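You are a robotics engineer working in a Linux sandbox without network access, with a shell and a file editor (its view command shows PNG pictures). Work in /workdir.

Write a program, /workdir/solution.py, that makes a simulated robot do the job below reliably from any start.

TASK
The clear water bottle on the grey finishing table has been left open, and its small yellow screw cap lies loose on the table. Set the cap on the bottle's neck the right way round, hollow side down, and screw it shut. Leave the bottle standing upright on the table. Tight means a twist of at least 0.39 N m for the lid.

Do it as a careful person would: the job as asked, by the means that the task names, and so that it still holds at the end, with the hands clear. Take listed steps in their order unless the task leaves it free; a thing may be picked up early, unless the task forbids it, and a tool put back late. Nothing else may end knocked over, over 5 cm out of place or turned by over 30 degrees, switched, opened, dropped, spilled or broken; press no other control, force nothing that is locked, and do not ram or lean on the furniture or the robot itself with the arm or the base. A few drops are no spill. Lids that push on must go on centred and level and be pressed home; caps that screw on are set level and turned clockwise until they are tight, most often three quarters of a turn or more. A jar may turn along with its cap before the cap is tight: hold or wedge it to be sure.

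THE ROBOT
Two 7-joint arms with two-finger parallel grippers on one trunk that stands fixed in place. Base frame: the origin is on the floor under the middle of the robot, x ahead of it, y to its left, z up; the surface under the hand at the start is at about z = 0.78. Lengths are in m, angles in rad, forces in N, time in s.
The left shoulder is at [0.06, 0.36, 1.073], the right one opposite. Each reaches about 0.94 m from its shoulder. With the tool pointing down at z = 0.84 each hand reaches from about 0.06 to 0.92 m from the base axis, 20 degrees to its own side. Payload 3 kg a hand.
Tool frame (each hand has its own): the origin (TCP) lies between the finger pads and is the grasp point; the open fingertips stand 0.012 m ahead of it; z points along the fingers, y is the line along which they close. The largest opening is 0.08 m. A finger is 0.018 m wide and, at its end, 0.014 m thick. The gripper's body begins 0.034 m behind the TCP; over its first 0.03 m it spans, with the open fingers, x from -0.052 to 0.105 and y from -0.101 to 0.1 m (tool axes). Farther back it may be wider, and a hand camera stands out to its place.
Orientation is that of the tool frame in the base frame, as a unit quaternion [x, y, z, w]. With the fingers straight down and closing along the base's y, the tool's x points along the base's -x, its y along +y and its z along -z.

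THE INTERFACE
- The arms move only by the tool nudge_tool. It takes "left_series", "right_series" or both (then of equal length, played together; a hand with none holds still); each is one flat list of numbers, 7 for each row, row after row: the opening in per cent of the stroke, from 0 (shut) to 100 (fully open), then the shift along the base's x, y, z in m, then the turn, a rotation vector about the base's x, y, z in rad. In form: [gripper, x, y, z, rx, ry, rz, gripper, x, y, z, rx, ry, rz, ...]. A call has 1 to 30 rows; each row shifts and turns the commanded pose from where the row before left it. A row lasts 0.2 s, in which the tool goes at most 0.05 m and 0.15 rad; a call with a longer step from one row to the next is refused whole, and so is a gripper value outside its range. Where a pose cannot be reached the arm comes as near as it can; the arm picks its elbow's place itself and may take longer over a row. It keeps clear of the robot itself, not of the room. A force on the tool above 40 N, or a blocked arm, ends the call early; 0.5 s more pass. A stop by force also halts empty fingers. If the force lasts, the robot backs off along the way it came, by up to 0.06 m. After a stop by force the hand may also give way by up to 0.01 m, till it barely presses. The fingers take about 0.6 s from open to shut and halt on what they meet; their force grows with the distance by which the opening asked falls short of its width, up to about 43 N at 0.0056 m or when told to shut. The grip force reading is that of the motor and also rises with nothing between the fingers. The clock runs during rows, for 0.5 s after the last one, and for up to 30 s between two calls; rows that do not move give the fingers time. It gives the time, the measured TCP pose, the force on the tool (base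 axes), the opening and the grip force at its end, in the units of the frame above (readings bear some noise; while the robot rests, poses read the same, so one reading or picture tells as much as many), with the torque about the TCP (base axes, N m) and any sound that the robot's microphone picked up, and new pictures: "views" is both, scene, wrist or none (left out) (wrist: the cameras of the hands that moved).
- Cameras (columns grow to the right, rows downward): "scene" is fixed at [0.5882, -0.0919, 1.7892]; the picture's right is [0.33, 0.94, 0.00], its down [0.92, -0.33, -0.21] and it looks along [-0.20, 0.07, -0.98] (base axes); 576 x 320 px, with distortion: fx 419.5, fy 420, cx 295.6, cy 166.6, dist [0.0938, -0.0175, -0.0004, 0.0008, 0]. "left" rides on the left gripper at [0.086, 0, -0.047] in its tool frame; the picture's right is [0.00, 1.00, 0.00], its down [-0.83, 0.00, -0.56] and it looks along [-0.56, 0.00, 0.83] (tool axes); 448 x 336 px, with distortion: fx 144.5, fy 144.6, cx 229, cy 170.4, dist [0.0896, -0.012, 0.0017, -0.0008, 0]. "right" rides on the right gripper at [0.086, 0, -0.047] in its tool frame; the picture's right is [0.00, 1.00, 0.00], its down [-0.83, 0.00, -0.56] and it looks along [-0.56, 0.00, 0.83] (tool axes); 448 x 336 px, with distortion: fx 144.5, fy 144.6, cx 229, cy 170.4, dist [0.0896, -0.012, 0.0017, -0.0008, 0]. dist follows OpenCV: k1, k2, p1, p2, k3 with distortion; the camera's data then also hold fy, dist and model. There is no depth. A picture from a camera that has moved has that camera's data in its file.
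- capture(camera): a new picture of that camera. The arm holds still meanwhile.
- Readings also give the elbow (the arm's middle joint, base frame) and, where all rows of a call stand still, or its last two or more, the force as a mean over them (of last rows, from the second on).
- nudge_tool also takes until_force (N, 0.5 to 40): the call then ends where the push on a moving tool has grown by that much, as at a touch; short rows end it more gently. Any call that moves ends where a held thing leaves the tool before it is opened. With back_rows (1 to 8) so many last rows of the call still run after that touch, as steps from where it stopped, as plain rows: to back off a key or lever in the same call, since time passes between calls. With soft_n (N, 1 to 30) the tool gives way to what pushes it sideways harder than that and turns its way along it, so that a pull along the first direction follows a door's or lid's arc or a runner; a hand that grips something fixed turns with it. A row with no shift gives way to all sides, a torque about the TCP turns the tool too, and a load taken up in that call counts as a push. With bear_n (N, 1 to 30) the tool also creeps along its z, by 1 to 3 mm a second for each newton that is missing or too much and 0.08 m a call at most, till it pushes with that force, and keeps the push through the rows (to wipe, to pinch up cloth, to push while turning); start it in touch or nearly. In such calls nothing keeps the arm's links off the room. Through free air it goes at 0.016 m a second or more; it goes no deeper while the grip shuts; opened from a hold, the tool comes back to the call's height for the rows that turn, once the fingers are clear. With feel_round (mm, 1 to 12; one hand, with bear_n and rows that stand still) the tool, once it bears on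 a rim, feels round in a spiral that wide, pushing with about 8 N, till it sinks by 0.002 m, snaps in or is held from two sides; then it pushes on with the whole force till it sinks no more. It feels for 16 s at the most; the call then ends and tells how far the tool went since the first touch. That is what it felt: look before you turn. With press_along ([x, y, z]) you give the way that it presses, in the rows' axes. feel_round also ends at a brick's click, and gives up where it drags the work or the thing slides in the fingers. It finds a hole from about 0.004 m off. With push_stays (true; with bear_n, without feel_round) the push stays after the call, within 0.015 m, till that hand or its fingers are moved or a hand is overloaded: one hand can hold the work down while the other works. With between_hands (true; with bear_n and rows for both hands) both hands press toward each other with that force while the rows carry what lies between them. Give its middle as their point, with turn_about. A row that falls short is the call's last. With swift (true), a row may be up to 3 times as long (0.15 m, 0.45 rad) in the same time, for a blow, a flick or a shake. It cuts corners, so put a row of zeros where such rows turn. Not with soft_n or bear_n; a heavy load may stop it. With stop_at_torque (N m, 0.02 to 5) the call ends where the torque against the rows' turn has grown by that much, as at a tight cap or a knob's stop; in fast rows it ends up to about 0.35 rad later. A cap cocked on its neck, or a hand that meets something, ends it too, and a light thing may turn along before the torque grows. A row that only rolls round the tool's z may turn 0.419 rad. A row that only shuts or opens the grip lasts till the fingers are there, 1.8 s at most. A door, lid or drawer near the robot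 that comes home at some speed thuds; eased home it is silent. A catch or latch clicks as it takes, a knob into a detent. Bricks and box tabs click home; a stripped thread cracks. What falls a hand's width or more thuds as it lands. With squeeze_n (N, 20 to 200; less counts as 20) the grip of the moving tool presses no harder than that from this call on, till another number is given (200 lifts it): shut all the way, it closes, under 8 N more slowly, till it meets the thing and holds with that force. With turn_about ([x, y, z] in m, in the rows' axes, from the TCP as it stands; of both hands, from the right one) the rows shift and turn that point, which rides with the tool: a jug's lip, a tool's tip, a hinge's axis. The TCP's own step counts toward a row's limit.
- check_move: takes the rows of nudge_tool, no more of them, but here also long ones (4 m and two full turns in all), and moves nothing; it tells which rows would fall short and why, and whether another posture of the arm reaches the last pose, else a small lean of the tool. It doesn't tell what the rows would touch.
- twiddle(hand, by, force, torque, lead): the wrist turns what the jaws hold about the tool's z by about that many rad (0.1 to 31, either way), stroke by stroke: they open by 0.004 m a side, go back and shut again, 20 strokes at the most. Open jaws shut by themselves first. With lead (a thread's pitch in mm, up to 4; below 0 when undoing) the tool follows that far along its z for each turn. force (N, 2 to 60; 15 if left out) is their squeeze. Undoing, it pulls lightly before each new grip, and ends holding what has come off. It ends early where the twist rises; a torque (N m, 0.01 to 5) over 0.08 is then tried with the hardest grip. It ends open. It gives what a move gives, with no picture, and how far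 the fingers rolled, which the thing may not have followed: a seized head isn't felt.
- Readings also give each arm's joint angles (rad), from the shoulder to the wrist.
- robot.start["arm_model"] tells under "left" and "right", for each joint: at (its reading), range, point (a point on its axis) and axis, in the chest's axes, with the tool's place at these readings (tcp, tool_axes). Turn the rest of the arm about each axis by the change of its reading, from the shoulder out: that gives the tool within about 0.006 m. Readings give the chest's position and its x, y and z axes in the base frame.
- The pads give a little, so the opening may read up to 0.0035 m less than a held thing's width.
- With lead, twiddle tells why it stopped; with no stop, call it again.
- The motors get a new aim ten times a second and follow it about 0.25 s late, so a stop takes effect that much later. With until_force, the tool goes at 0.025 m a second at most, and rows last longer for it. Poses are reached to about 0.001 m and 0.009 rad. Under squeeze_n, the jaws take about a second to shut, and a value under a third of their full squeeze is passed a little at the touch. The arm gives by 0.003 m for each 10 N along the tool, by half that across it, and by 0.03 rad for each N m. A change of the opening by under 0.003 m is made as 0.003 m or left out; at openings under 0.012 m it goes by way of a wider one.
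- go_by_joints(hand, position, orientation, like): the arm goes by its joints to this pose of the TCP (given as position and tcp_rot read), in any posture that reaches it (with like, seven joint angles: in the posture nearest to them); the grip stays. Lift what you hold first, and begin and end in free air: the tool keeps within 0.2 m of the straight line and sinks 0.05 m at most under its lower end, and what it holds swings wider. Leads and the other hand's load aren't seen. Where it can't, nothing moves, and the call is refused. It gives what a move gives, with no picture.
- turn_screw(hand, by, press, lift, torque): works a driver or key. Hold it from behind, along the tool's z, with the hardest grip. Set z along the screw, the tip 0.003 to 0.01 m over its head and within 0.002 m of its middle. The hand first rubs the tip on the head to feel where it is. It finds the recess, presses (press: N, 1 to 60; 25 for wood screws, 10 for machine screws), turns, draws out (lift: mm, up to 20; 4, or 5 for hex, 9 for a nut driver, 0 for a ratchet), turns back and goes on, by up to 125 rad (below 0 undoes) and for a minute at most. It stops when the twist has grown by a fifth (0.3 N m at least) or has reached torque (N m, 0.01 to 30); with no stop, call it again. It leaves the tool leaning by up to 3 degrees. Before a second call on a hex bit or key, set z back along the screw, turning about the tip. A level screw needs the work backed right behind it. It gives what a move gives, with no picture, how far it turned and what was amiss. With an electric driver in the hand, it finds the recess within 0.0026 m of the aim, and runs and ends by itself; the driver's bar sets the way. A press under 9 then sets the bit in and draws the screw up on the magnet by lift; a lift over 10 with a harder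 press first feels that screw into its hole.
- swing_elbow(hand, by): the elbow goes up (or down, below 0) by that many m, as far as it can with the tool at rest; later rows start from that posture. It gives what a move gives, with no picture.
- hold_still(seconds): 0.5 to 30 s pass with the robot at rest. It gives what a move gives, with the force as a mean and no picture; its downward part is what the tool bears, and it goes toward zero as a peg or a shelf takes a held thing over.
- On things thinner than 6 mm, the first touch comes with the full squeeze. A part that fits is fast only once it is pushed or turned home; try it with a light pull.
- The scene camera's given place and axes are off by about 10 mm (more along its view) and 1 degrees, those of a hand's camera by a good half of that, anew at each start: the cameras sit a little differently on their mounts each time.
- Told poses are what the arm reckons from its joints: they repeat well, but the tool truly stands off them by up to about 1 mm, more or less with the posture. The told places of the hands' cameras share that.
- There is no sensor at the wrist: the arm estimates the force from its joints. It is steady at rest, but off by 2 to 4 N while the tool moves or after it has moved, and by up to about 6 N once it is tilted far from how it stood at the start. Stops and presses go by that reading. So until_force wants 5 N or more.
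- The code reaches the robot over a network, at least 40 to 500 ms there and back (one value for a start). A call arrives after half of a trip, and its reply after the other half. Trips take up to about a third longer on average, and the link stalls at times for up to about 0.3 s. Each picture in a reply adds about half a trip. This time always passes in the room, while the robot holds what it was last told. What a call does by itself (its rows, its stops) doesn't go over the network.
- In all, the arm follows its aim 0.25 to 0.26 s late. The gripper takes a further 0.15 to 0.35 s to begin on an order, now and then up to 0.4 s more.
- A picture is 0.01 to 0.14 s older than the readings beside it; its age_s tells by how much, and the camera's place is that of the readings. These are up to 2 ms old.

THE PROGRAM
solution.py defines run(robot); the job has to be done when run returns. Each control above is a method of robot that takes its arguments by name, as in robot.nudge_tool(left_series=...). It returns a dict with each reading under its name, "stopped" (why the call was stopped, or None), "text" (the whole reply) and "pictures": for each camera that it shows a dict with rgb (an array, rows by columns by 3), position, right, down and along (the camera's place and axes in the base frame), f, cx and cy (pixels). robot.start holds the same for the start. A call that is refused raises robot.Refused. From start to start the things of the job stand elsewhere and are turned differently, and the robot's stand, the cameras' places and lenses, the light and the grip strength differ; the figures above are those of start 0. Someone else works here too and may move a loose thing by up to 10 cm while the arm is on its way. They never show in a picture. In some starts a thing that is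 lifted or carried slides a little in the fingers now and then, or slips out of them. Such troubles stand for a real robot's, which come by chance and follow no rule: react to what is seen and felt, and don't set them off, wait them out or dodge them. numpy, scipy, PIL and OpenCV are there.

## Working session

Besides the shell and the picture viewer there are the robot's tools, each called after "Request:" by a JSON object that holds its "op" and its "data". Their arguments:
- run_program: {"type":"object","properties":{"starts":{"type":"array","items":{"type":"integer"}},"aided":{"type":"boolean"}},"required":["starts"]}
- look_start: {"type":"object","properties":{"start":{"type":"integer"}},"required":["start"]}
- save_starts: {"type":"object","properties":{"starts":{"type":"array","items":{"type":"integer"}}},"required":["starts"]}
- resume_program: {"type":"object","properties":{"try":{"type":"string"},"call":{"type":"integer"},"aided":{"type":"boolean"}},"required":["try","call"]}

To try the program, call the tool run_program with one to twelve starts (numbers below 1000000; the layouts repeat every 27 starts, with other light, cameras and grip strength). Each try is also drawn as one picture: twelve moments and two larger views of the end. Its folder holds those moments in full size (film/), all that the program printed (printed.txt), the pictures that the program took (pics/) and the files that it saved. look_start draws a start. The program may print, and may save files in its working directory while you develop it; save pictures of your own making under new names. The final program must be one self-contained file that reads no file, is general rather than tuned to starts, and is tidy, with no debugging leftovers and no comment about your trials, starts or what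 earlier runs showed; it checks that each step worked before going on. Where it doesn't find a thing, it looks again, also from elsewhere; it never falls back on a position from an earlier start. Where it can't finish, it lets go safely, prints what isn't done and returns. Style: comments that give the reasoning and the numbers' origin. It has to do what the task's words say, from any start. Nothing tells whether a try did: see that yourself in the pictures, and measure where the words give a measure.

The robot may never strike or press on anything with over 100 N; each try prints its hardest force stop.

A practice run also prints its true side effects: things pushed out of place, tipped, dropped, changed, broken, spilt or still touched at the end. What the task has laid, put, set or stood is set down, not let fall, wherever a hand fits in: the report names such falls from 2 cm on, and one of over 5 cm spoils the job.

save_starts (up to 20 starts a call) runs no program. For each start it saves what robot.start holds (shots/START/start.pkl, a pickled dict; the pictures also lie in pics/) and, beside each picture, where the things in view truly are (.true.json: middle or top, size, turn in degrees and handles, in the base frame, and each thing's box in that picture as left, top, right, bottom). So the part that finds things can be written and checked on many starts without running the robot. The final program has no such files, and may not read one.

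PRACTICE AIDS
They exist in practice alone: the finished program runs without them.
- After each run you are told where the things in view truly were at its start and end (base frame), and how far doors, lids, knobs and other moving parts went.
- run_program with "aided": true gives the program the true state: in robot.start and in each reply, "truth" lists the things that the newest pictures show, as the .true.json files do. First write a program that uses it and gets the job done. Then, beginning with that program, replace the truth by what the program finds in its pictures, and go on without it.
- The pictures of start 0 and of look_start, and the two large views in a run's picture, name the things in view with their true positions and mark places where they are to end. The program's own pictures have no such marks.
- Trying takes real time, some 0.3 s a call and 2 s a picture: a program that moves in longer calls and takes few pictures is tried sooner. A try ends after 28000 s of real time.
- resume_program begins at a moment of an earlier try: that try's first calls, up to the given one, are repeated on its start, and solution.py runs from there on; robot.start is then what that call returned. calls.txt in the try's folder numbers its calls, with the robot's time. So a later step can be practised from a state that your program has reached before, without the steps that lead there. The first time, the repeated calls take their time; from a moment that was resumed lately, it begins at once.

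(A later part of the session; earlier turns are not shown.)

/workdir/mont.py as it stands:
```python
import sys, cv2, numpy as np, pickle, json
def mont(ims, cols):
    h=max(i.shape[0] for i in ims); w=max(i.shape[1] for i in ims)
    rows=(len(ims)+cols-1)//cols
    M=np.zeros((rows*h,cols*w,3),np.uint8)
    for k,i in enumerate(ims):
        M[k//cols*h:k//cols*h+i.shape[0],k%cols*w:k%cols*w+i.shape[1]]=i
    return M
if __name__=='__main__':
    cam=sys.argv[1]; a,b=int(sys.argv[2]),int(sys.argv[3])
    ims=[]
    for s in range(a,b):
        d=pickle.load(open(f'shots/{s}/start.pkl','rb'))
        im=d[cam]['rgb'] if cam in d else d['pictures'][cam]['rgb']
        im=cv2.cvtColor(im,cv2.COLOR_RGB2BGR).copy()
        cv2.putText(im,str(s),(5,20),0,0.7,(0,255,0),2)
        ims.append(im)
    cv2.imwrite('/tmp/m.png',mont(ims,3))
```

```bash
cd /workdir && cat src/p1a_eyes.py src/p1b_fits.py src/p2_arms.py
```

```text
Found = collections.namedtuple("Found", "xy score")


class View:
    def __init__(self, camera, picture):
        self.camera = camera
        self.told_place = np.array(picture["position"], float)
        self.told_axes = Rotation.from_matrix(np.array([picture[k] for k in ("right", "down", "along")]).T).as_matrix()
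        self.focal = np.array([picture["f"], picture.get("fy", picture["f"])], float)
        self.middle = np.array([picture["cx"], picture["cy"]], float)
        self.dist = np.array(picture.get("dist", np.zeros(5)), float)
        self.correct(np.zeros(6))
        rgb = np.asarray(picture["rgb"], np.float32)[..., :3]
        self.size = np.array(rgb.shape[1::-1])
        self.glare = rgb.min(2) > 249
        top = rgb.max(2)
        grey = (top - rgb.min(2) < 0.25 * top) & (top >= np.percentile(top, 60)) & (top < 250)
        cast = np.median(rgb[grey], axis=0) if grey.any() else np.ones(3, np.float32)
        self.rgb = rgb * (cast.mean() / cast)
        r, g, b = np.moveaxis(self.rgb, 2, 0)
        self.yellow = np.minimum(r, g) - b
        self.level = self.rgb.max(2) + 15
        self.purple = (np.minimum(r, b) - g > 0.08 * self.level) & (b - g > 0.2 * self.level)
        self.violet = 100 * (b - g) / self.level

    def correct(self, mount):
        self.place = self.told_place + self.told_axes @ mount[:3]
        self.axes = self.told_axes @ turn(mount[3:])

    def project(self, points):
        c = (points - self.place) @ self.axes
        depth = np.maximum(c[..., 2], 1e-3)
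        x, y = c[..., 0] / depth, c[..., 1] / depth
        r2 = np.minimum(x * x + y * y, 5.0)
        k1, k2, p1, p2, k3 = self.dist
        radial = 1 + r2 * (k1 + r2 * (k2 + r2 * k3))
        u = x * radial + 2 * p1 * x * y + p2 * (r2 + 2 * x * x)
        v = y * radial + 2 * p2 * x * y + p1 * (r2 + 2 * y * y)
        uv = np.stack([u, v], -1) * self.focal + self.middle
        return np.where(c[..., 2:] > 1e-3, uv, -1e4)

    def on_plane(self, uv, z):
        matrix = np.array([[self.focal[0], 0, self.middle[0]], [0, self.focal[1], self.middle[1]], [0, 0, 1]])
        x, y = cv2.undistortPoints(np.array(uv, float).reshape(1, 1, 2), matrix, self.dist).ravel()
        ray = self.axes @ [x, y, 1]
        return self.place + ray * (z - self.place[2]) / min(ray[2], -1e-6)

    def shows(self, uv, border=0):
        return np.all((uv >= border) & (uv <= self.size - 1 - border), axis=-1)

    def sample(self, image, uv):
        uv = np.clip(uv, -1e4, 1e4).astype(np.float32)
        flat = uv if uv.ndim == 3 else uv.reshape(1, -1, 2)
        return cv2.remap(image.astype(np.float32), flat, None, cv2.INTER_LINEAR).reshape(uv.shape[:-1])

    def grid_pixels(self, z, step=1):
        x, y = np.meshgrid(GRID_X[::step], GRID_Y[::step], indexing="ij")
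        return self.project(np.stack([x, y, np.full_like(x, z)], -1))


def circle(centre, radius, count=48, axis=UP):
    a = unit(np.cross(axis, [1.0, 0, 0] if abs(axis[0]) < 0.9 else [0, 1.0, 0]))
    angle = np.arange(count)[:, None] * 2 * np.pi / count
    return centre + radius * (np.cos(angle) * a + np.sin(angle) * np.cross(axis, a))


def rims(middle, axis=UP, grown=0):
    return np.vstack([circle(middle + s * (CAP_H / 2 + grown) * axis, CAP_R + grown, 120, axis) for s in (-1, 1)])


def band(inner, outer, cell=CELL):
    n = int(np.ceil(outer / cell))
    r = cell * np.hypot(*np.mgrid[-n:n + 1, -n:n + 1])
    kernel = ((r >= inner) & (r <= outer)).astype(np.float32)
    return kernel / kernel.sum()


def peaks(score, least, count=4, step=1):
    score, found = score.copy(), []
    while len(found) < count and score.max() > least:
        i, j = np.unravel_index(score.argmax(), score.shape)
        found.append((np.array([GRID_X[i * step], GRID_Y[j * step]]), float(score[i, j])))
        n = int(0.04 / (CELL * step))
        score[max(i - n, 0):i + n + 1, max(j - n, 0):j + n + 1] = -np.inf
    return found


def pooled(views, spot):
    findings = [(xy, score * (0.3 if view.camera == "scene" else 1)) for view in views for xy, score in spot(view)]
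    best = Found(None, 0)
    for here, _ in findings:
        places, scores = (np.array(a) for a in zip(*(f for f in findings if np.linalg.norm(f[0] - here) < 0.03)))
        middle = np.average(places, axis=0, weights=scores ** 2)
        score = np.sum(scores / (1 + np.sum((places - middle) ** 2, 1) / 0.015 ** 2))
        best = max(best, Found(middle, score), key=lambda found: found.score)
    return best


def spot_caps(view, z=TABLE + CAP_H / 2):
    tint, found = view.yellow / view.level, []
    for least in (0.3, 0.19, 0.11):
        count, labels, stats, middles = cv2.connectedComponentsWithStats((tint > least).astype(np.uint8))
        for k in 1 + np.flatnonzero(stats[1:, 4] >= 6):
            place = view.on_plane(middles[k], z)
            if not (GRID_X[0] < place[0] < GRID_X[-1] and GRID_Y[0] < place[1] < GRID_Y[-1]) \
                    or any(np.linalg.norm(place[:2] - xy) < 0.02 for xy, _ in found):
                continue
            outline = view.project(rims(place))
            expected = cv2.contourArea(cv2.convexHull(outline.astype(np.float32)))
            hull = cv2.convexHull(np.argwhere(labels == k).astype(np.float32))
            if 0.6 < stats[k, 4] / max(expected, 1) < 1.8 and stats[k, 4] > 0.85 * cv2.contourArea(hull) \
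                    and view.shows(outline).all():
                around = view.sample(tint, view.project(circle(place, 2.2 * CAP_R)))
                contrast = np.percentile(tint[labels == k], 75) - 2 * np.median(np.abs(around))
                if contrast > 0.1:
                    found.append((place[:2], float(contrast)))
    return found


def spot_rings(view):
    uv = view.grid_pixels(RING_Z)
    tint = view.sample(np.clip(view.yellow / view.level, 0, 0.4), uv)
    on = cv2.filter2D(tint, -1, band(RING_R - 0.003, RING_R + 0.002))
    inside = cv2.filter2D(tint, -1, band(0, RING_R - 0.008))
    outside = cv2.filter2D(tint, -1, band(RING_R + 0.007, RING_R + 0.014))
    return peaks(np.where(view.shows(uv, 4), on - 0.7 * inside - 1.5 * outside, 0), 0.025)


def spot_flask(views):
    step, votes = 2, 0
    for view in views:
        hits = [cv2.filter2D(view.sample(view.purple, view.grid_pixels(TABLE + h, step)), -1,
                             band(0.6 * r, r, CELL * step)) for h, r in FLASK_PROFILE]
        votes = votes + np.mean(hits, axis=0) ** 2 * (0.3 if view.camera == "scene" else 1)
    found = peaks(cv2.GaussianBlur(votes, (0, 0), 1), 0.25, 1, step)
    return found[0][0] if found else None


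def bare_table(views, things):
    x, y = np.meshgrid(GRID_X, GRID_Y, indexing="ij")
    seeds = np.zeros(x.shape, bool)
    for xy in things.values():
        seeds |= np.abs(np.hypot(x - xy[0], y - xy[1]) - 0.055) < 0.01
    patches = []
    for view in views:
        smooth = cv2.GaussianBlur(view.rgb, (0, 0), 1.2)
        light = np.log(smooth.mean(2) + 10)
        slope = np.hypot(cv2.Sobel(light, -1, 1, 0), cv2.Sobel(light, -1, 0, 1)) / 8
        calm = (slope < 0.014) & (np.ptp(smooth, axis=2) < 0.13 * smooth.max(2)) & ~view.glare
        hidden = (view.purple | view.glare).astype(np.uint8)
        for radius, top in SHAPES["bottle"] if "bottle" in things else ():
            ends = np.vstack([circle(at(things["bottle"], z), radius + 0.004) for z in (TABLE, top)])
            cv2.fillConvexPoly(hidden, cv2.convexHull(view.project(ends).astype(np.int32)), 1)
        hidden[int(view.middle[1] + 0.33 * view.focal[1]):] = 1
        labels = cv2.connectedComponents(ndimage.binary_opening(calm).astype(np.uint8), connectivity=4)[1]
        uv = view.grid_pixels(TABLE)
        inside = view.shows(uv, 2) & (view.sample(ndimage.maximum_filter(hidden, 9), uv) == 0)
        patches.append((labels, inside, tuple(np.round(uv[inside]).astype(int).T[::-1])))
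    seen = sum(inside.astype(int) for _, inside, _ in patches)
    for _ in range(3):
        yes = np.zeros(x.shape, int)
        for labels, inside, pixels in patches:
            hits = np.bincount(labels[pixels][seeds[inside]], minlength=labels.max() + 1)
            hits[0] = 0
            cells = np.bincount(labels[pixels], minlength=labels.max() + 1)
            table = ((hits >= 100) & ((hits == hits.max()) | (hits > 0.5 * cells)))[labels]
            yes[inside] += ndimage.minimum_filter(ndimage.maximum_filter(table, 7), 5)[pixels]
        seeds = (yes >= 2) | (yes > 0.4 * seen)
    parts, _ = ndimage.label(ndimage.minimum_filter((yes >= 2) & (yes > 0.4 * seen), 5))
    outline = np.zeros(x.shape, np.uint8)
    main = np.bincount(parts.ravel())[parts] * (parts > 0) > 0.15 ** 2 / CELL ** 2
    if main.any():
        cv2.fillConvexPoly(outline, cv2.convexHull(np.argwhere(main)[:, ::-1].astype(np.int32)), 1)
    outline = ndimage.maximum_filter(outline, 5) > 0
    unseen = (yes == 0) & (seen < 2)
    for name, xy in things.items():
        unseen |= np.hypot(x - xy[0], y - xy[1]) < SHAPES[name][0][0] + 0.02
    bare = (seeds | ~outline)[tuple(ndimage.distance_transform_edt(unseen, return_indices=True)[1])]
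    lumps, _ = ndimage.label(ndimage.binary_opening(outline & ~bare, iterations=2))
    return outline & ((lumps == 0) | (np.bincount(lumps.ravel())[lumps] < 0.075 ** 2 / CELL ** 2)), outline

Fit = collections.namedtuple("Fit", "values support")


def fit_outline(view, image, shape, guess, doubt, towards=None, ridge=False, reach=6):
    angles = np.linspace(-np.pi, np.pi, 48, endpoint=False)
    if towards is not None:
        ends = view.project(shape(guess).mean(0) + np.array([0 * towards, 0.002 * towards]))
        angles = np.arctan2(*(ends[1] - ends[0])[::-1]) + np.linspace(-1.8, 1.8, 36)
    normals = np.stack([np.cos(angles), np.sin(angles)], -1)

    def outline(values):
        uv = view.project(shape(values))
        return uv[(uv @ normals.T).argmax(0)]

    values, doubt = np.array(guess, float), np.array(doubt, float)
    for span in (reach, reach, max(reach / 2, 4), 4, 3, 3, 3):
        points, across = outline(values), np.arange(-span, span + 0.1, 0.5)
        profiles = view.sample(image, points[:, None] + normals[:, None] * across[:, None])
        if ridge:
            signal = profiles - np.maximum(profiles[:, :1], profiles[:, -1:])
            strength = signal.max(1)
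        else:
            signal = -np.gradient(profiles, axis=1)
            strength = profiles[:, :3].mean(1) - profiles[:, -3:].mean(1)
        signal = np.clip(signal, 0, None) ** 2 + 1e-9
        offsets = signal @ across / signal.sum(1)
        slopes = np.stack([np.sum((outline(values + 0.05 * step) - points) * normals, 1) / 0.05
                           for step in np.diag(doubt)], 1)
        trust = np.clip(strength / max(np.median(strength), 5), 0, 1) * view.shows(points, span)
        change = np.zeros(len(values))
        for scale in span, span / 3, span / 6:
            weights = (trust / (1 + ((offsets - slopes @ change) / scale) ** 2) / 0.5) ** 2
            change = np.linalg.solve(slopes.T * weights @ slopes + np.eye(len(values)),
                                     slopes.T * weights @ offsets - (values - guess) / doubt)
        values = values + change * doubt
    return Fit(values, np.mean((strength > 8) & (np.abs(offsets) < 0.9) & view.shows(points, 2)))


def nearest(findings, xy, reach):
    close = [(score, place) for place, score in findings if np.linalg.norm(place - xy) < reach]
    return max(close, key=lambda f: f[0])[1] if close else None


def measure_ring(view, near, reach=0.03):
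    rough = nearest(spot_rings(view), near, reach)
    if rough is None:
        return None
    fit = fit_outline(view, view.yellow, lambda v: circle(at(v, RING_Z), v[2], 120), [*rough, RING_R],
                      [0.01, 0.01, 0.001], unit(at(view.place[:2] - rough, 0)), ridge=True, reach=4)
    view.fit = fit
    return fit.values[:2] if fit.support > 0.6 and abs(fit.values[2] - RING_R) < 0.002 else None


def measure_cap(view, near, z=TABLE + CAP_H / 2, reach=0.03):
    rough = nearest(spot_caps(view, z), near, reach)
    if rough is None:
        return None
    towards = unit(at(rough - view.place[:2], 0)) if z > RING_Z else None
    fit = fit_outline(view, view.yellow, lambda v: rims(at(v, z), grown=v[2]), [*rough, 0], [0.01, 0.01, 0.0005],
                      towards)
    view.fit = fit
    return fit.values[:2] if fit.support > 0.6 and abs(fit.values[2]) < 0.0015 else None


def measure_flask(view, near, reach=0.03):
    def shape(v):
        return np.vstack([circle(at(v, TABLE + height), radius + v[2], 72) for height, radius in FLASK_OUTLINE])

    rough = near if reach < 0.05 else spot_flask([view])
    if rough is None:
        return None
    fit = fit_outline(view, view.violet, shape, [*rough, 0], [0.02, 0.02, 0.001], reach=16)
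    view.fit = fit
    return fit.values[:2] if fit.support > 0.3 and np.linalg.norm(fit.values[:2] - near) < reach else None


def measure_held_cap(view, tcp, axes, middle, axis):
    across = np.cross([0, 1, 0], axis)

    def shape(v):
        return rims(tcp + axes @ (middle + v[0] * across + v[1] * axis), axes @ turn([0, v[2], 0]) @ axis, v[3])

    fit = fit_outline(view, view.yellow, shape, np.zeros(4), [0.002, 0.006, 0.15, 0.0005], reach=14)
    view.fit = fit
    return np.r_[fit.values[0] * across + fit.values[1] * axis, fit.values[2]] if fit.support > 0.5 else None


def hollow_side_up(view, middle):
    face = np.vstack([circle(middle + CAP_H / 2 * UP, k * 0.16 * CAP_R, 6 * k) for k in range(1, 6)])
    dark, light = np.percentile(view.sample(view.rgb[..., :2].mean(2), view.project(face)), [15, 80])
    return dark < 0.85 * light


def fit_mount(sightings):
    pixels = [view.project(at(xy, RING_Z)) for view, xy in sightings]

    def misses(values):
        for view, _ in sightings:
            view.correct(values[:6])
        seen = [view.project(at(values[6:], RING_Z)) - uv for (view, _), uv in zip(sightings, pixels)]
        return np.r_[np.ravel(seen) / 0.2, values[:3] / 0.008, values[3:6] / 0.008]

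    fit = least_squares(misses, np.r_[np.zeros(6), np.mean([xy for _, xy in sightings], 0)], x_scale=0.01)
    return fit.x[:6], fit.x[6:], 0.2 * np.abs(misses(fit.x)[:-6]).max()


def spin(axis, angle):
    """Rotation matrices about one axis for an array of angles."""
    k = np.cross(np.eye(3), axis)
    angle = np.asarray(angle)[..., None, None]
    return np.eye(3) + np.sin(angle) * k + (1 - np.cos(angle)) * (k @ k)


def apply(matrix, v):
    return (matrix @ v[..., None])[..., 0]


def angle_about(axis, u, v):
    return np.arctan2(np.cross(u, v) @ axis, np.sum(u * v, -1) - (u @ axis) * (v @ axis))


def two_angles(first, second, u, v, sign):
    a, b = v @ first, u @ second
    rest = np.sum(u * u, -1) - a * a - b * b
    via = a[..., None] * first + b[..., None] * second \
        + (sign * np.sqrt(np.where(rest > 0, rest, np.nan)))[..., None] * np.cross(first, second)
    return angle_about(first, via, v), angle_about(second, u, via)


def tool_axes(heading, lean, flipped=False):
    axes = turn(UP * heading) @ turn([0, -lean, 0]) @ np.diag([-1.0, 1, -1])
    return axes @ np.diag([-1.0, -1, 1]) if flipped else axes


class Arm:
    def __init__(self, hand, start):
        model = start["arm_model"][hand]
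        chest, origin = np.array(start["chest axes"]).T, np.array(start["chest position"])
        self.rest = np.array(model["at"])
        self.low, self.high = np.array(model["range"]).T
        self.points = np.array(model["point"]) @ chest.T + origin
        self.axes = unit(np.array(model["axis"]) @ chest.T)
        self.tcp = chest @ model["tcp"] + origin
        self.tool = Rotation.from_matrix(chest @ np.array(model["tool_axes"]).T).as_matrix()
        self.shoulder = self.points[0]
        self.hand, self.home = hand, self.rest
        self.side = 1 if hand == "left" else -1
        shoulder, upper, elbow, wrist = self.points[[0, 2, 3, 4]]
        back = self.axes[4] * np.sign(self.axes[4] @ (elbow - wrist))
        inner = -self.side * self.axes[5]
        balls = [(2, shoulder + f * (upper - shoulder), 0.07) for f in (0.4, 0.7, 1)]
        balls += [(3, elbow + s * self.axes[3], 0.062) for s in (-0.05, 0.05)]
        balls += [(4, wrist + a * back + b * inner, r) for a, b, r in (
            (0.384, 0, 0.062), (0.32, 0, 0.06), (0.26, 0, 0.058), (0.21, 0.02, 0.052), (0.16, 0.06, 0.042),
            (0.11, 0.075, 0.04), (0.06, 0.078, 0.044), (0, 0.078, 0.05), (0.14, 0.02, 0.035))]
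        balls += [(5, wrist + b * inner, 0.052) for b in (0.03, -0.015)]
        self.hand_from = len(balls) + 3
        motor = self.tcp - 0.207 * self.tool[:, 2]
        balls += [(5, (wrist + motor) / 2, 0.052), (5, motor - 0.005 * self.tool[:, 2], 0.05),
                  (5, motor + 0.04 * self.tool[:, 2], 0.048)]
        hand_balls = [(0, 0, -0.125, 0.047), (0, 0.06, -0.125, 0.028), (0, -0.06, -0.125, 0.028),
                      (-0.033, 0, -0.066, 0.02), (0.088, 0, -0.056, 0.023), (0.062, 0, -0.085, 0.016)]
        hand_balls += [(0, y, -0.069, 0.035) for y in (-0.07, -0.035, 0, 0.035, 0.07)]
        hand_balls += [(0, y, -0.051, 0.019) for y in (-0.087, 0.087)]
        balls += [(6, self.tcp + self.tool @ b[:3], b[3]) for b in hand_balls]
        self.ball_links = np.array([b[0] for b in balls])
        self.ball_middles = np.array([b[1] for b in balls])
        self.radii = np.array([b[2] for b in balls] + [0.016, 0.016, 0.011, 0.011])

    def links(self, q):
        rotation, shift, rotations, shifts = np.eye(3), np.zeros(3), [], []
        for i in range(7):
            joint = spin(self.axes[i], q[..., i] - self.rest[i])
            shift = shift + apply(rotation, self.points[i] - joint @ self.points[i])
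            rotation = rotation @ joint
            rotations.append(rotation)
            shifts.append(shift)
        return np.stack(rotations, -3), np.stack(shifts, -2)

    def pose(self, q):
        rotations, shifts = self.links(q)
        return rotations[..., 6, :, :] @ self.tcp + shifts[..., 6, :], rotations[..., 6, :, :] @ self.tool

    def balls(self, q, opening):
        rotations, shifts = self.links(q)
        fingers = [(0, s * (opening / 2 + out), z) for out, z in ((0.012, -0.019), (0.007, 0.002)) for s in (-1, 1)]
        middles = np.vstack([self.ball_middles, self.tcp + np.array(fingers) @ self.tool.T])
        links = np.r_[self.ball_links, [6] * 4]
        return apply(rotations[..., links, :, :], middles) + shifts[..., links, :]

    def obstacle(self, q, opening):
        middles = self.balls(q, opening).reshape(-1, 3)
        return middles, np.resize(self.radii, len(middles))

    def slack(self, q):
        straight = q[..., 3] - 0.5
        return np.minimum(np.minimum(q - self.low, self.high - q).min(-1), straight)

    def postures(self, positions, orientations, roll=0):
        rolls = np.arange(self.low[6] + SLACK + roll, self.high[6] - SLACK - roll, 0.12)
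        index = np.repeat(np.arange(len(positions)), len(rolls))
        q7 = np.tile(rolls, len(positions))
        shoulder, elbow, wrist = self.points[[0, 3, 4]]
        link6 = orientations[index] @ self.tool.T @ spin(self.axes[6], self.rest[6] - q7)
        span = positions[index] + link6 @ (wrist - self.tcp) - shoulder
        upper, fore = np.linalg.norm(shoulder - elbow), np.linalg.norm(wrist - elbow)
        cosine = (upper ** 2 + fore ** 2 - np.sum(span ** 2, -1)) / (2 * upper * fore)
        index, q7, link6, span, cosine = (a[np.abs(cosine) < 1] for a in (index, q7, link6, span, cosine))
        t4 = angle_about(self.axes[3], wrist - elbow, shoulder - elbow) % (2 * np.pi) - np.arccos(cosine)
        joint4 = spin(self.axes[3], t4)
        seen_from_6 = apply(np.swapaxes(link6, 1, 2), -span)
        seen_from_4 = np.swapaxes(joint4, 1, 2) @ (shoulder - elbow) + elbow - wrist
        found = []
        for wrist_sign in (1, -1):
            t5, t6 = two_angles(self.axes[4], self.axes[5], seen_from_6, seen_from_4, wrist_sign)
            link3 = link6 @ np.swapaxes(joint4 @ spin(self.axes[4], t5) @ spin(self.axes[5], t6), 1, 2)
            for shoulder_sign in (1, -1):
                t1, t2 = two_angles(self.axes[0], self.axes[1], np.tile(self.axes[2], (len(t4), 1)),
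                                    link3 @ self.axes[2], shoulder_sign)
                joint3 = np.swapaxes(spin(self.axes[0], t1) @ spin(self.axes[1], t2), 1, 2) @ link3
                t3 = angle_about(self.axes[2], self.axes[3], joint3 @ self.axes[3])
                found.append(np.stack([t1, t2, t3, t4, t5, t6, q7 - self.rest[6]], -1) + self.rest)
        q = self.low + (np.vstack(found) - self.low) % (2 * np.pi)
        good = self.slack(q) > SLACK
        return q[good], np.tile(index, 4)[good]

    def follow(self, q, position, orientation, steps):
        start, axes = self.pose(q)
        rotvec = turn_between(axes, orientation)
        path, missed = [], np.zeros(len(q))
        for k in np.arange(1, steps + 1) / steps:
            aim, aim_axes = start + k * (position - start), turn(k * rotvec) @ axes
            for _ in range(3):
                rotations, shifts = self.links(q)
                tcp = rotations[:, 6] @ self.tcp + shifts[:, 6]
                error = np.hstack([aim - tcp, turn_between(rotations[:, 6] @ self.tool, aim_axes)])
                joint_axes = apply(rotations, self.axes)
                lever = tcp[:, None] - apply(rotations, self.points) - shifts
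                jacobian = np.concatenate([np.cross(joint_axes, lever), joint_axes], -1)
                weights = np.linalg.solve(np.swapaxes(jacobian, 1, 2) @ jacobian + 1e-5 * np.eye(6), error[..., None])
                q = q + np.clip((jacobian @ weights)[..., 0], -0.4, 0.4)
            missed = np.maximum(missed, np.linalg.norm(error, axis=1))
            path.append(q)
        return np.array(path), missed < 0.003
```

```bash
cd /workdir && cat dev/hook.py dev/t6.py dev/ld.py; ls
```

```text
# ---- dev hook (not part of the solution) ----
import pickle, traceback, time as _time
np.set_printoptions(precision=4, suppress=True, linewidth=200)
_LOG = []; _TRUE = {}; _NAMES = {"water bottle": "bottle", "drink flask": "flask", "lid": "cap"}
def _note(r, tag):
    for t in r.get("truth", []) or []:
        n = _NAMES.get(t["name"])
        if n:
            c = np.array(t["centre"])
            if n in _TRUE and np.linalg.norm(c - _TRUE[n][0]) > 0.012 and not (n == "cap" and c[2] > 0.795 and _JOB[0].held):
                print(f"   ## {n} {_TRUE[n][0]} -> {c} tilt {t['tilt']} at {tag}")
            _TRUE[n] = (c, t["tilt"], t["yaw"])
class _Spy:
    def __init__(s, robot): s._r = robot; s.start = robot.start; s.Refused = robot.Refused; s.n = 0; s.t = 0; _note(robot.start, "start")
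    def __getattr__(s, name):
        def f(**k):
            r = getattr(s._r, name)(**k); s.n += 1; s.t = r.get("time", s.t)
            _note(r, f"call {s.n} t={s.t}")
            if r.get("stopped") and "until_force" not in k and "stop_at_torque" not in k: print(f"   ## call {s.n} {name} stopped: {r['stopped']}")
            for l in r.get("text", "").split("\n"):
                if "sound" in l or "hear" in l: print(f"   ## call {s.n} {l}")
            if name == "capture": _LOG.append(dict(kind="pic", n=s.n, cam=k["camera"], pic=r["pictures"][k["camera"]], true=dict(_TRUE), step=_STEP[0]))
            else: _LOG.append(dict(kind=name, n=s.n, args=k, r={a: b for a, b in r.items() if a != "pictures"}, step=_STEP[0]))
            return r
        return f
_STEP = [""]; _SPY = [None]
def _wrap_step(cls, name):
    g = getattr(cls, name)
    def f(self, *a, **k):
        d = " ".join(f"{x.hand} {x.clearance * 1e3:.0f}mm lean {np.degrees(lean_of(x.axes)):.0f}" if isinstance(x, Path) else str(x) for x in a)
        _STEP[0] = name + " " + d
        print(f"> [{_SPY[0].n} t={_SPY[0].t:.0f}] {name} {d}")
        return g(self, *a, **k)
    setattr(cls, name, f)
for _n in ("survey", "calibrate", "carry", "pick_cap", "seat_cap", "lay_cap", "turn_over", "screw"): _wrap_step(Job, _n)
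_touch = Body.touch_down
def _touch_down(self, hand, depth):
    r = _touch(self, hand, depth); p, a = self.pose(hand); extra = ""
    if _STEP[0].startswith("pick"): extra = f"model {(p[2] - grip_above_cap(lean_of(a)) - CAP_H / 2) * 1e3:.1f}"
    if _STEP[0].startswith("seat") and _TRUE and depth < .02:
        extra = f"cap-bottle {np.round((_TRUE['cap'][0] - _TRUE['bottle'][0])[:2] * 1e3, 1)} z {_TRUE['cap'][0][2]} tilt {_TRUE['cap'][1]} in hand {np.round(a.T @ (_TRUE['cap'][0] - p) * 1e3, 1)}"
    print(f"   touch #{_SPY[0].n} {r} {p} {extra}"); return r
Body.touch_down = _touch_down
_mhc = measure_held_cap
def measure_held_cap(view, tcp, axes, middle, axis):
    r = _mhc(view, tcp, axes, middle, axis)
    print(f"   held #{_SPY[0].n} prior {np.round(middle * 1e3, 1)} fit {np.round(view.fit.values * [1e3, 1e3, 57.3, 1e3], 1)} {r is not None and np.round((middle + r[:3]) * 1e3, 1)} s{view.fit.support:.2f}", f"true {np.round(axes.T @ (_TRUE['cap'][0] - tcp) * 1e3, 1)} tilt {_TRUE['cap'][1]}" if "cap" in _TRUE else ""); return r

def _wrap_measure(name, thing):
    g = globals()[name]
    def f(view, *a, **k):
        view.fit = None; r = g(view, *a, **k)
        if r is None or not _STEP[0].startswith("calib"):
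            err = "" if r is None or thing not in _TRUE else f"err {np.round((r - _TRUE[thing][0][:2]) * 1e3, 1)}mm"
            print(f"   {name} #{_SPY[0].n} {r} {err} {view.fit and (round(float(view.fit.values[2]) * 1e3, 1), round(float(view.fit.support), 2))}")
        return r
    globals()[name] = f
_wrap_measure("measure_ring", "bottle"); _wrap_measure("measure_cap", "cap"); _wrap_measure("measure_flask", "flask")
_fit_mount = fit_mount
def fit_mount(s):
    r = _fit_mount(s); print(f"   mount n={len(s)} {np.round(r[0] * 1e3, 1)} miss {r[2]:.2f}px", np.round((r[1] - _TRUE["bottle"][0][:2]) * 1e3, 1) if "bottle" in _TRUE else ""); return r
_init = Job.__init__; _JOB = [None]
def _ji(self, robot): _JOB[0] = self; _init(self, robot)
Job.__init__ = _ji
_run = run
def run(robot):
    _SPY[0] = _Spy(robot)
    try: _run(_SPY[0])
    except Exception: print(traceback.format_exc()[-260:])
    print(f"end: {_SPY[0].n} calls t={_SPY[0].t:.0f}")
    pickle.dump(dict(log=_LOG, start=robot.start), open("log.pkl", "wb"))
from ld import *
import time
RM=pickle.load(open('rooms.pkl','rb'))
def f(p): 
    return '%s %2.0fmm l%2.0f c%.1f'%(p.hand[0],p.clearance*1e3,np.degrees(lean_of(p.axes)),p.cost)
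for s,d in RM.items():
    if len(sys.argv)>1 and str(s) not in sys.argv[1:]: continue
    room=Room(d['bare'],d['table'],d['th']); A={h:Arm(h,d['start']) for h in HANDS}; th=d['th']; t0=time.time()
    p=plan_job(room,A)
    line='%2d '%s
    if p:
        line+='%.1f '%p.cost+' | '.join(k+' '+f(v) for k,v in p.paths.items())
        for n in ('bottle','flask'):
            if n in p.paths: line+=' d%s%.2f'%(n[0],np.linalg.norm(p.paths[n].places[0,:2]-th[n]))
    print(line,'%.1fs'%(time.time()-t0),flush=True)
import glob,pickle,numpy as np,sys,os
sys.path.insert(0,'/workdir')
from mont import mont
src=''.join(open(f).read() for f in sorted(glob.glob('/workdir/src/p*.py')))
exec(compile(src,'sol','exec'),globals())
np.set_printoptions(precision=3,suppress=True,linewidth=200)
def survey(s):
    D=pickle.load(open(glob.glob(f'/workdir/runs/00[789]_start{s}/survey.pkl')[0],'rb'))
    D['T']={t['name']:t for t in D['truth']}
    return D
def log(run):
    return pickle.load(open(glob.glob(f'/workdir/runs/{run}/log.pkl')[0],'rb'))
def mounts(L):
    M={}
    for h in HANDS:
        P=[e for e in L if e['kind']=='pic' and e['step']=='calibrate '+h]
        if not P: continue
        b=P[0]['true']['bottle'][0][:2]; S=[]
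        for e in P:
            v=View(h,e['pic']); r=measure_ring(v,b)
            if r is not None: S.append((v,r))
        if len(S)>4: M[h]=fit_mount(S)[0]
    return M
def last_read(L,e):
    return [x for x in L if x['kind']!='pic' and x['n']<e['n']][-1]['r']
__pycache__
dev
lay.py
layouts.json
mk.sh
mont.py
pics
pm.py
runs
shots
solution.py
src
start0
```

```bash
cd /workdir/dev && timeout 560 python t6.py
```

```text
 0 0.3 pick l 51mm l 0 c0.0 | seat l 114mm l 0 c0.0 | hold r 43mm l-90 c0.2 | screw l 117mm l 0 c0.0 0.3s
 1 1.6 pick l 41mm l25 c0.6 | seat l 49mm l25 c0.0 | hold r 34mm l-90 c0.7 | screw l 47mm l20 c0.3 0.9s
 2 0.8 pick l 46mm l25 c0.5 | seat l 112mm l25 c0.0 | hold l 42mm l-90 c0.3 | screw r 100mm l 0 c0.1 0.3s
 3 1.3 pick l 39mm l25 c1.0 | seat l 113mm l25 c0.0 | hold l 42mm l-90 c0.3 | screw r 111mm l 0 c0.0 0.8s
 4 0.5 pick l 49mm l 0 c0.1 | seat l 114mm l 0 c0.1 | hold r 42mm l-90 c0.3 | screw l 117mm l 0 c0.1 0.3s
 5 0.9 pick r 39mm l25 c0.6 | seat r 69mm l25 c0.0 | hold r 43mm l-90 c0.2 | screw l 61mm l 0 c0.0 1.1s
 6 3.4 pick l 33mm l45 c1.7 | seat l 107mm l45 c0.1 | hold r 32mm l90 c1.1 | screw l 106mm l40 c0.5 23.9s
 7 4.5 flask l 128mm l 0 c0.0 | pick r 33mm l45 c1.7 | seat r 107mm l45 c0.0 | hold l 43mm l-90 c0.3 | screw r 117mm l 0 c0.0 df0.11 28.4s
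 8 3.9 flask l 52mm l 0 c0.0 | pick l 38mm l-15 c1.1 | seat l 111mm l-15 c0.0 | hold r 43mm l-90 c0.2 | screw l 117mm l 0 c0.0 df0.10 47.6s
 9 3.6 pick l 24mm l45 c2.9 | seat l 97mm l45 c0.1 | hold l 37mm l-90 c0.5 | screw r 117mm l 0 c0.1 7.1s
10 1.4 pick l 38mm l35 c1.0 | seat l 110mm l35 c0.0 | hold l 44mm l-90 c0.3 | screw r 117mm l 0 c0.0 0.5s
11 1.8 pick r 50mm l25 c0.4 | seat r 113mm l25 c0.1 | hold l 35mm l-90 c1.1 | screw r 112mm l20 c0.3 0.5s
12 3.4 bottle l 107mm l40 c0.3 | pick l 45mm l35 c0.7 | seat l 110mm l35 c0.1 | hold r 38mm l-90 c0.5 | screw l 102mm l40 c0.5 db0.04 6.7s
13 1.8 pick l 52mm l25 c0.4 | seat l 113mm l25 c0.0 | hold l 43mm l-90 c0.2 | screw r 33mm l40 c1.2 1.2s
14 1.3 pick l 39mm l35 c0.9 | seat l 110mm l35 c0.1 | hold l 48mm l-90 c0.2 | screw r 88mm l 0 c0.1 0.4s
15 1.9 pick r 47mm l 0 c0.1 | seat r 86mm l 0 c0.1 | hold r 30mm l-90 c1.0 | screw l 47mm l60 c0.7 0.6s
16 3.8 flask l 122mm l40 c0.3 | pick l 46mm l25 c0.4 | seat l 112mm l25 c0.0 | hold r 43mm l-90 c0.2 | screw l 117mm l 0 c0.0 df0.28 41.2s
17 4.0 bottle r 47mm l20 c0.1 | pick l 46mm l25 c0.4 | seat l 49mm l25 c0.0 | hold r 37mm l-90 c0.5 | screw l 41mm l20 c0.5 db0.11 17.8s
18 1.0 pick l 40mm l15 c0.4 | seat l 115mm l15 c0.1 | hold r 51mm l-90 c0.2 | screw l 112mm l20 c0.3 0.4s
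19 0.3 pick l 50mm l 0 c0.0 | seat l 114mm l 0 c0.1 | hold l 47mm l-90 c0.1 | screw r 117mm l 0 c0.0 0.3s
20 2.2 bottle l 54mm l 0 c0.1 | pick l 40mm l25 c0.7 | seat l 64mm l25 c0.0 | hold r 46mm l-90 c0.1 | screw l 50mm l 0 c0.1 db0.04 14.1s
21 0.7 pick r 41mm l15 c0.3 | seat r 115mm l15 c0.1 | hold l 48mm l-90 c0.2 | screw r 117mm l 0 c0.1 0.4s
22 1.9 pick l 41mm l35 c1.0 | seat l 86mm l35 c0.1 | hold r 44mm l-90 c0.2 | screw l 60mm l40 c0.5 0.6s
23 1.0 pick r 46mm l 0 c0.1 | seat r 114mm l 0 c0.1 | hold r 43mm l-90 c0.3 | screw l 99mm l40 c0.5 0.4s
24 3.7 flask l 162mm l 0 c0.0 | pick l 34mm l25 c1.0 | seat l 107mm l25 c0.1 | hold l 47mm l-90 c0.2 | screw r 117mm l 0 c0.0 df0.07 32.9s
25 1.1 pick l 47mm l25 c0.6 | seat l 87mm l25 c0.1 | hold r 49mm l-90 c0.1 | screw l 80mm l20 c0.3 0.5s
26 0.5 pick r 46mm l 0 c0.2 | seat r 114mm l 0 c0.1 | hold l 43mm l-90 c0.2 | screw r 117mm l 0 c0.0 0.2s
```

Request:
{"op": "run_program", "data": {"starts": [81,82,84,86], "aided": true}}

```text
start 81: the program ran to its end; ended at 214 s after 134 calls; force stops 0; side effects: none; picture: runs/016_start81/film.png
truly, at the start (base frame, m): water bottle middle [0.592, -0.098, 0.909], turned 159.0 degrees; drink flask middle [0.317, -0.127, 0.906], turned -94.0 degrees
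truly, at the end (base frame, m): water bottle middle [0.592, -0.099, 0.909], turned 158.0 degrees; lid middle [0.592, -0.099, 1.035], turned -1.0 degrees
> [0 t=0] survey 
> [11 t=10] calibrate left 45mm lean 0
   mount n=7 [ 0.2  3.4  2.8  4.4 -3.2 -7.7] miss 0.14px [ 0.7 -0.4]
> [29 t=34] calibrate right 45mm lean 0
   mount n=8 [  9.   -4.1  -5.2   5.5 -13.    2. ] miss 0.26px [0.5 0.3]
> [51 t=65] pick_cap left 59mm lean 0
   measure_cap #58 [0.442  0.0342] err [-0.   0.2]mm (-0.0, 1.0)
   touch #61 True [0.4424 0.0329 0.7925] model 780.5
   held #63 prior [1.1 0.  5.7] fit [ 0.1 -0.9 -1.1 -0.1] [ 1.  -0.   6.7] s0.88 true [1.  0.1 5.6] tilt 0
> [66 t=90] seat_cap left 114mm lean 0
   measure_ring #70 [ 0.5926 -0.0983] err [ 0.6 -0.3]mm (14.9, 1.0)
   held #71 prior [1.1 0.  5.7] fit [-0.2 -0.5  1.2 -0.1] [ 1.3 -0.   6.2] s0.96 true [0.8 0.6 6.5] tilt 0
   touch #74 True [ 0.6    -0.1004  1.0485] 
   touch #77 True [ 0.5919 -0.0984  1.044 ] cap-bottle [0. 0.] z 1.038 tilt 0 in hand [-0.   0.4  6. ]
   measure_cap #81 [ 0.591  -0.0979] err [-1.   0.1]mm (-0.2, 1.0)
> [82 t=112] screw right 44mm lean -90 left 117mm lean 0
   measure_cap #94 [ 0.591  -0.0979] err [-1.   0.1]mm (-0.1, 1.0)
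   measure_cap #98 [ 0.5911 -0.0987] err [-0.9 -0.7]mm (-0.2, 1.0)
   stroke 137 False False
   stroke 255 True False
   twists [0.49 0.48 0.56 0.57 0.61 0.66 0.75]
   stroke 274 False True
   measure_cap #126 [ 0.5895 -0.0986] err [-2.5  0.4]mm (-0.5, 1.0)
Done: the bottle is screwed shut.
end: 134 calls t=214

start 82: the program ran to its end; ended at 565 s after 308 calls; force stops 0; side effects: water bottle/cap on the floor; picture: runs/016_start82/film.png
truly, at the start (base frame, m): water bottle middle [0.683, -0.132, 0.909], turned 131.0 degrees; drink flask middle [0.605, -0.058, 0.906], turned -133.0 degrees
truly, at the end (base frame, m): water bottle middle [0.723, 0.076, 0.909], turned 128.0 degrees
153  0.7957] model 781.9
   held #68 prior [-3.7 -0.   6.6] fit [ 1.3 -5.3 -2.6  0.4] [-7.1  0.  10.9] s1.00 true [-4.7 -0.5  7.5] tilt 0
   ## cap [0.711 0.153 0.846] -> [0.527 0.289 0.792] tilt 108 at call 71 t=121.5
   ## call 71 nudge_tool stopped: stopped in row 11 (left hand): the held thing left the tool; the commanded pose is now the measured one
   ## call 71 heard: thud
Trouble: the left hand was stopped: stopped in row 11 (left hand): the held thing left the tool; the commanded pose is now the measured one.
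> [71 t=122] survey 
   ## call 73 heard: thud
> [87 t=146] seat_cap left 49mm lean 25
   measure_ring #95 [ 0.684  -0.1322] err [ 1.  -0.2]mm (14.9, 1.0)
   held #96 prior [-3.7 -0.   6.6] fit [-1.9  1.4  1.6  0.7] False s0.08 true [-310.2 -392.3  202.5] tilt 108
Trouble: the cap cannot be made out between the fingers.
> [101 t=173] screw right 35mm lean -90 left 47mm lean 20
   measure_ring #114 [ 0.6834 -0.1318] err [0.4 0.2]mm (15.2, 1.0)
   measure_ring #118 [ 0.6831 -0.1318] err [0.1 0.2]mm (15.0, 1.0)
Trouble: the cap is not between the fingers.
> [136 t=241] survey 
> [149 t=260] pick_cap right 72mm lean 25
   measure_cap #159 None  None
   measure_cap #159 None  None
Trouble: the cap is not where it was.
> [164 t=293] survey 
> [177 t=312] pick_cap right 72mm lean 25
   measure_cap #187 None  None
   measure_cap #187 None  None
Trouble: the cap is not where it was.
> [192 t=347] survey 
Trouble: no clear way to do the job was found.
> [205 t=365] survey 
Trouble: no clear way to do the job was found.
> [218 t=384] survey 
Trouble: no clear way to do the job was found.
> [231 t=405] survey 
> [244 t=428] carry bottle left 30mm lean 20
   measure_ring #253 [ 0.6841 -0.1325] err [ 1.1 -0.5]mm (14.9, 1.0)
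   ## bottle [ 0.683 -0.132  0.909] -> [ 0.683 -0.132  0.927] tilt 0 at call 257 t=468.9
   ## bottle [ 0.683 -0.132  0.927] -> [0.724 0.075 0.925] tilt 0 at call 258 t=474.9
   ## bottle [0.724 0.075 0.925] -> [0.724 0.075 0.909] tilt 0 at call 259 t=478.2
   touch #259 True [0.7246 0.0752 1.0314] 
   measure_ring #262 [0.7241 0.0759] err [ 1.1 -0.1]mm (15.0, 1.0)
> [262 t=482] pick_cap right 26mm lean 35
   measure_cap #272 None  None
   measure_cap #272 None  None
Trouble: the cap is not where it was.
> [278 t=517] survey 
Trouble: no clear way to do the job was found.
> [291 t=535] survey 
Trouble: no clear way to do the job was found.
Not done: the cap is not screwed tight; the bottle is not back in its place.
end: 308 calls t=565

start 84: the program ran to its end; ended at 233 s after 143 calls; force stops 0; side effects: none; picture: runs/016_start84/film.png
truly, at the start (base frame, m): water bottle middle [0.674, -0.098, 0.909], turned 31.0 degrees; drink flask middle [0.553, 0.122, 0.906], turned -132.0 degrees
truly, at the end (base frame, m): water bottle middle [0.673, -0.097, 0.909], turned 30.0 degrees; lid middle [0.673, -0.097, 1.035], turned -52.0 degrees
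> [0 t=0] survey 
> [11 t=12] calibrate left 36mm lean 20
   mount n=8 [ 0.1  1.7  4.  -4.4 14.1  1.2] miss 0.45px [0.9 0.3]
> [35 t=45] calibrate right 45mm lean 0
   mount n=8 [ 1.3 -3.4 10.6 17.2 10.7 -1.9] miss 0.20px [0.3 0.3]
> [57 t=77] pick_cap left 45mm lean 35
   measure_cap #67 [0.7305 0.1906] err [ 0.5 -0.4]mm (0.2, 1.0)
   touch #70 True [0.7306 0.1903 0.7954] model 781.6
   held #72 prior [-4.6  0.   6.1] fit [ 0.8 -2.8 -1.8 -0.1] [-6.8  0.   7.9] s0.83 true [-5.5  0.4  6.5] tilt 0
> [75 t=109] seat_cap left 110mm lean 35
   measure_ring #78 [ 0.6742 -0.0983] err [ 0.2 -0.3]mm (14.9, 1.0)
   held #79 prior [-4.6  0.   6.1] fit [ -0.   -3.3 -10.    0.1] [-6.4  0.   8.8] s0.94 true [-6.3 -0.6  6.7] tilt 2
   touch #82 True [ 0.6736 -0.1034  1.0526] 
   touch #85 True [ 0.6747 -0.0955  1.0482] cap-bottle [1. 0.] z 1.039 tilt 6 in hand [-6.  -0.4  7. ]
   measure_cap #89 [ 0.6744 -0.0971] err [ 0.4 -1.1]mm (0.2, 1.0)
> [90 t=131] screw left 42mm lean -90 right 111mm lean 0
   measure_cap #104 [ 0.6738 -0.0965] err [-0.2 -0.5]mm (0.2, 1.0)
   measure_cap #108 [ 0.6731 -0.0963] err [ 0.1 -0.3]mm (0.1, 1.0)
   stroke 137 False False
   stroke 252 True False
   twists [0.49 0.49 0.56 0.62 0.71]
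   stroke 265 False True
   measure_cap #134 [ 0.6713 -0.0966] err [-1.7  0.4]mm (-0.3, 0.97)
Done: the bottle is screwed shut.
end: 143 calls t=233

start 86: the program ran to its end; ended at 235 s after 140 calls; force stops 0; side effects: none; picture: runs/016_start86/film.png
truly, at the start (base frame, m): water bottle middle [0.573, 0.003, 0.909], turned 98.0 degrees; drink flask middle [0.422, -0.055, 0.906], turned -96.0 degrees; lid middle [0.466, 0.112, 0.786], turned -96.0 degrees
truly, at the end (base frame, m): water bottle middle [0.572, 0.002, 0.909], turned 98.0 degrees
> [0 t=0] survey 
> [11 t=12] calibrate left 45mm lean 0
   mount n=8 [  4.2  -7.3  -6.1 -12.1   2.1  13.1] miss 0.23px [-0.1  0.5]
> [32 t=42] calibrate right 45mm lean 0
   mount n=8 [ 0.6  4.3 11.8  5.3  1.3  5.4] miss 0.35px [0.1 0.5]
> [54 t=73] pick_cap left 41mm lean 25
   measure_cap #63 [0.4667 0.1116] err [ 0.7 -0.4]mm (-0.1, 1.0)
   touch #66 True [0.4658 0.1109 0.795 ] model 781.2
   held #68 prior [-2.8 -0.   7.1] fit [-0.4 -2.1 -6.   0.1] [-3.3  0.   9.1] s0.96 true [-3.2 -0.1  7.3] tilt 0
> [71 t=105] seat_cap left 57mm lean 25
   measure_ring #75 [0.573  0.0032] err [0.  0.2]mm (14.9, 1.0)
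   held #76 prior [-2.8 -0.   7.1] fit [-0.5 -2.4 -5.3 -0.2] [-3.3  0.   9.4] s0.90 true [-4.   0.1  8.3] tilt 1
   touch #79 True [ 0.5756 -0.0019  1.0515] 
   touch #82 True [0.5721 0.0061 1.0476] cap-bottle [-1.  2.] z 1.038 tilt 1 in hand [-4.   0.1  8.7]
   measure_cap #86 [0.5731 0.0019] err [ 0.1 -1.1]mm (-0.1, 1.0)
> [87 t=128] screw right 43mm lean -90 left 59mm lean 0
   measure_cap #101 [0.5716 0.0031] err [-1.4  0.1]mm (-0.2, 1.0)
   measure_cap #105 [0.5707 0.0029] err [-1.3  0.9]mm (-0.3, 1.0)
   stroke 137 False False
   stroke 252 True False
   twists [0.3  0.4  0.46 0.5  0.56 0.6  0.76]
   stroke 270 False True
   measure_cap #133 [0.5686 0.0026] err [-3.4  0.6]mm (-0.6, 1.0)
Done: the bottle is screwed shut.
end: 140 calls t=235
```

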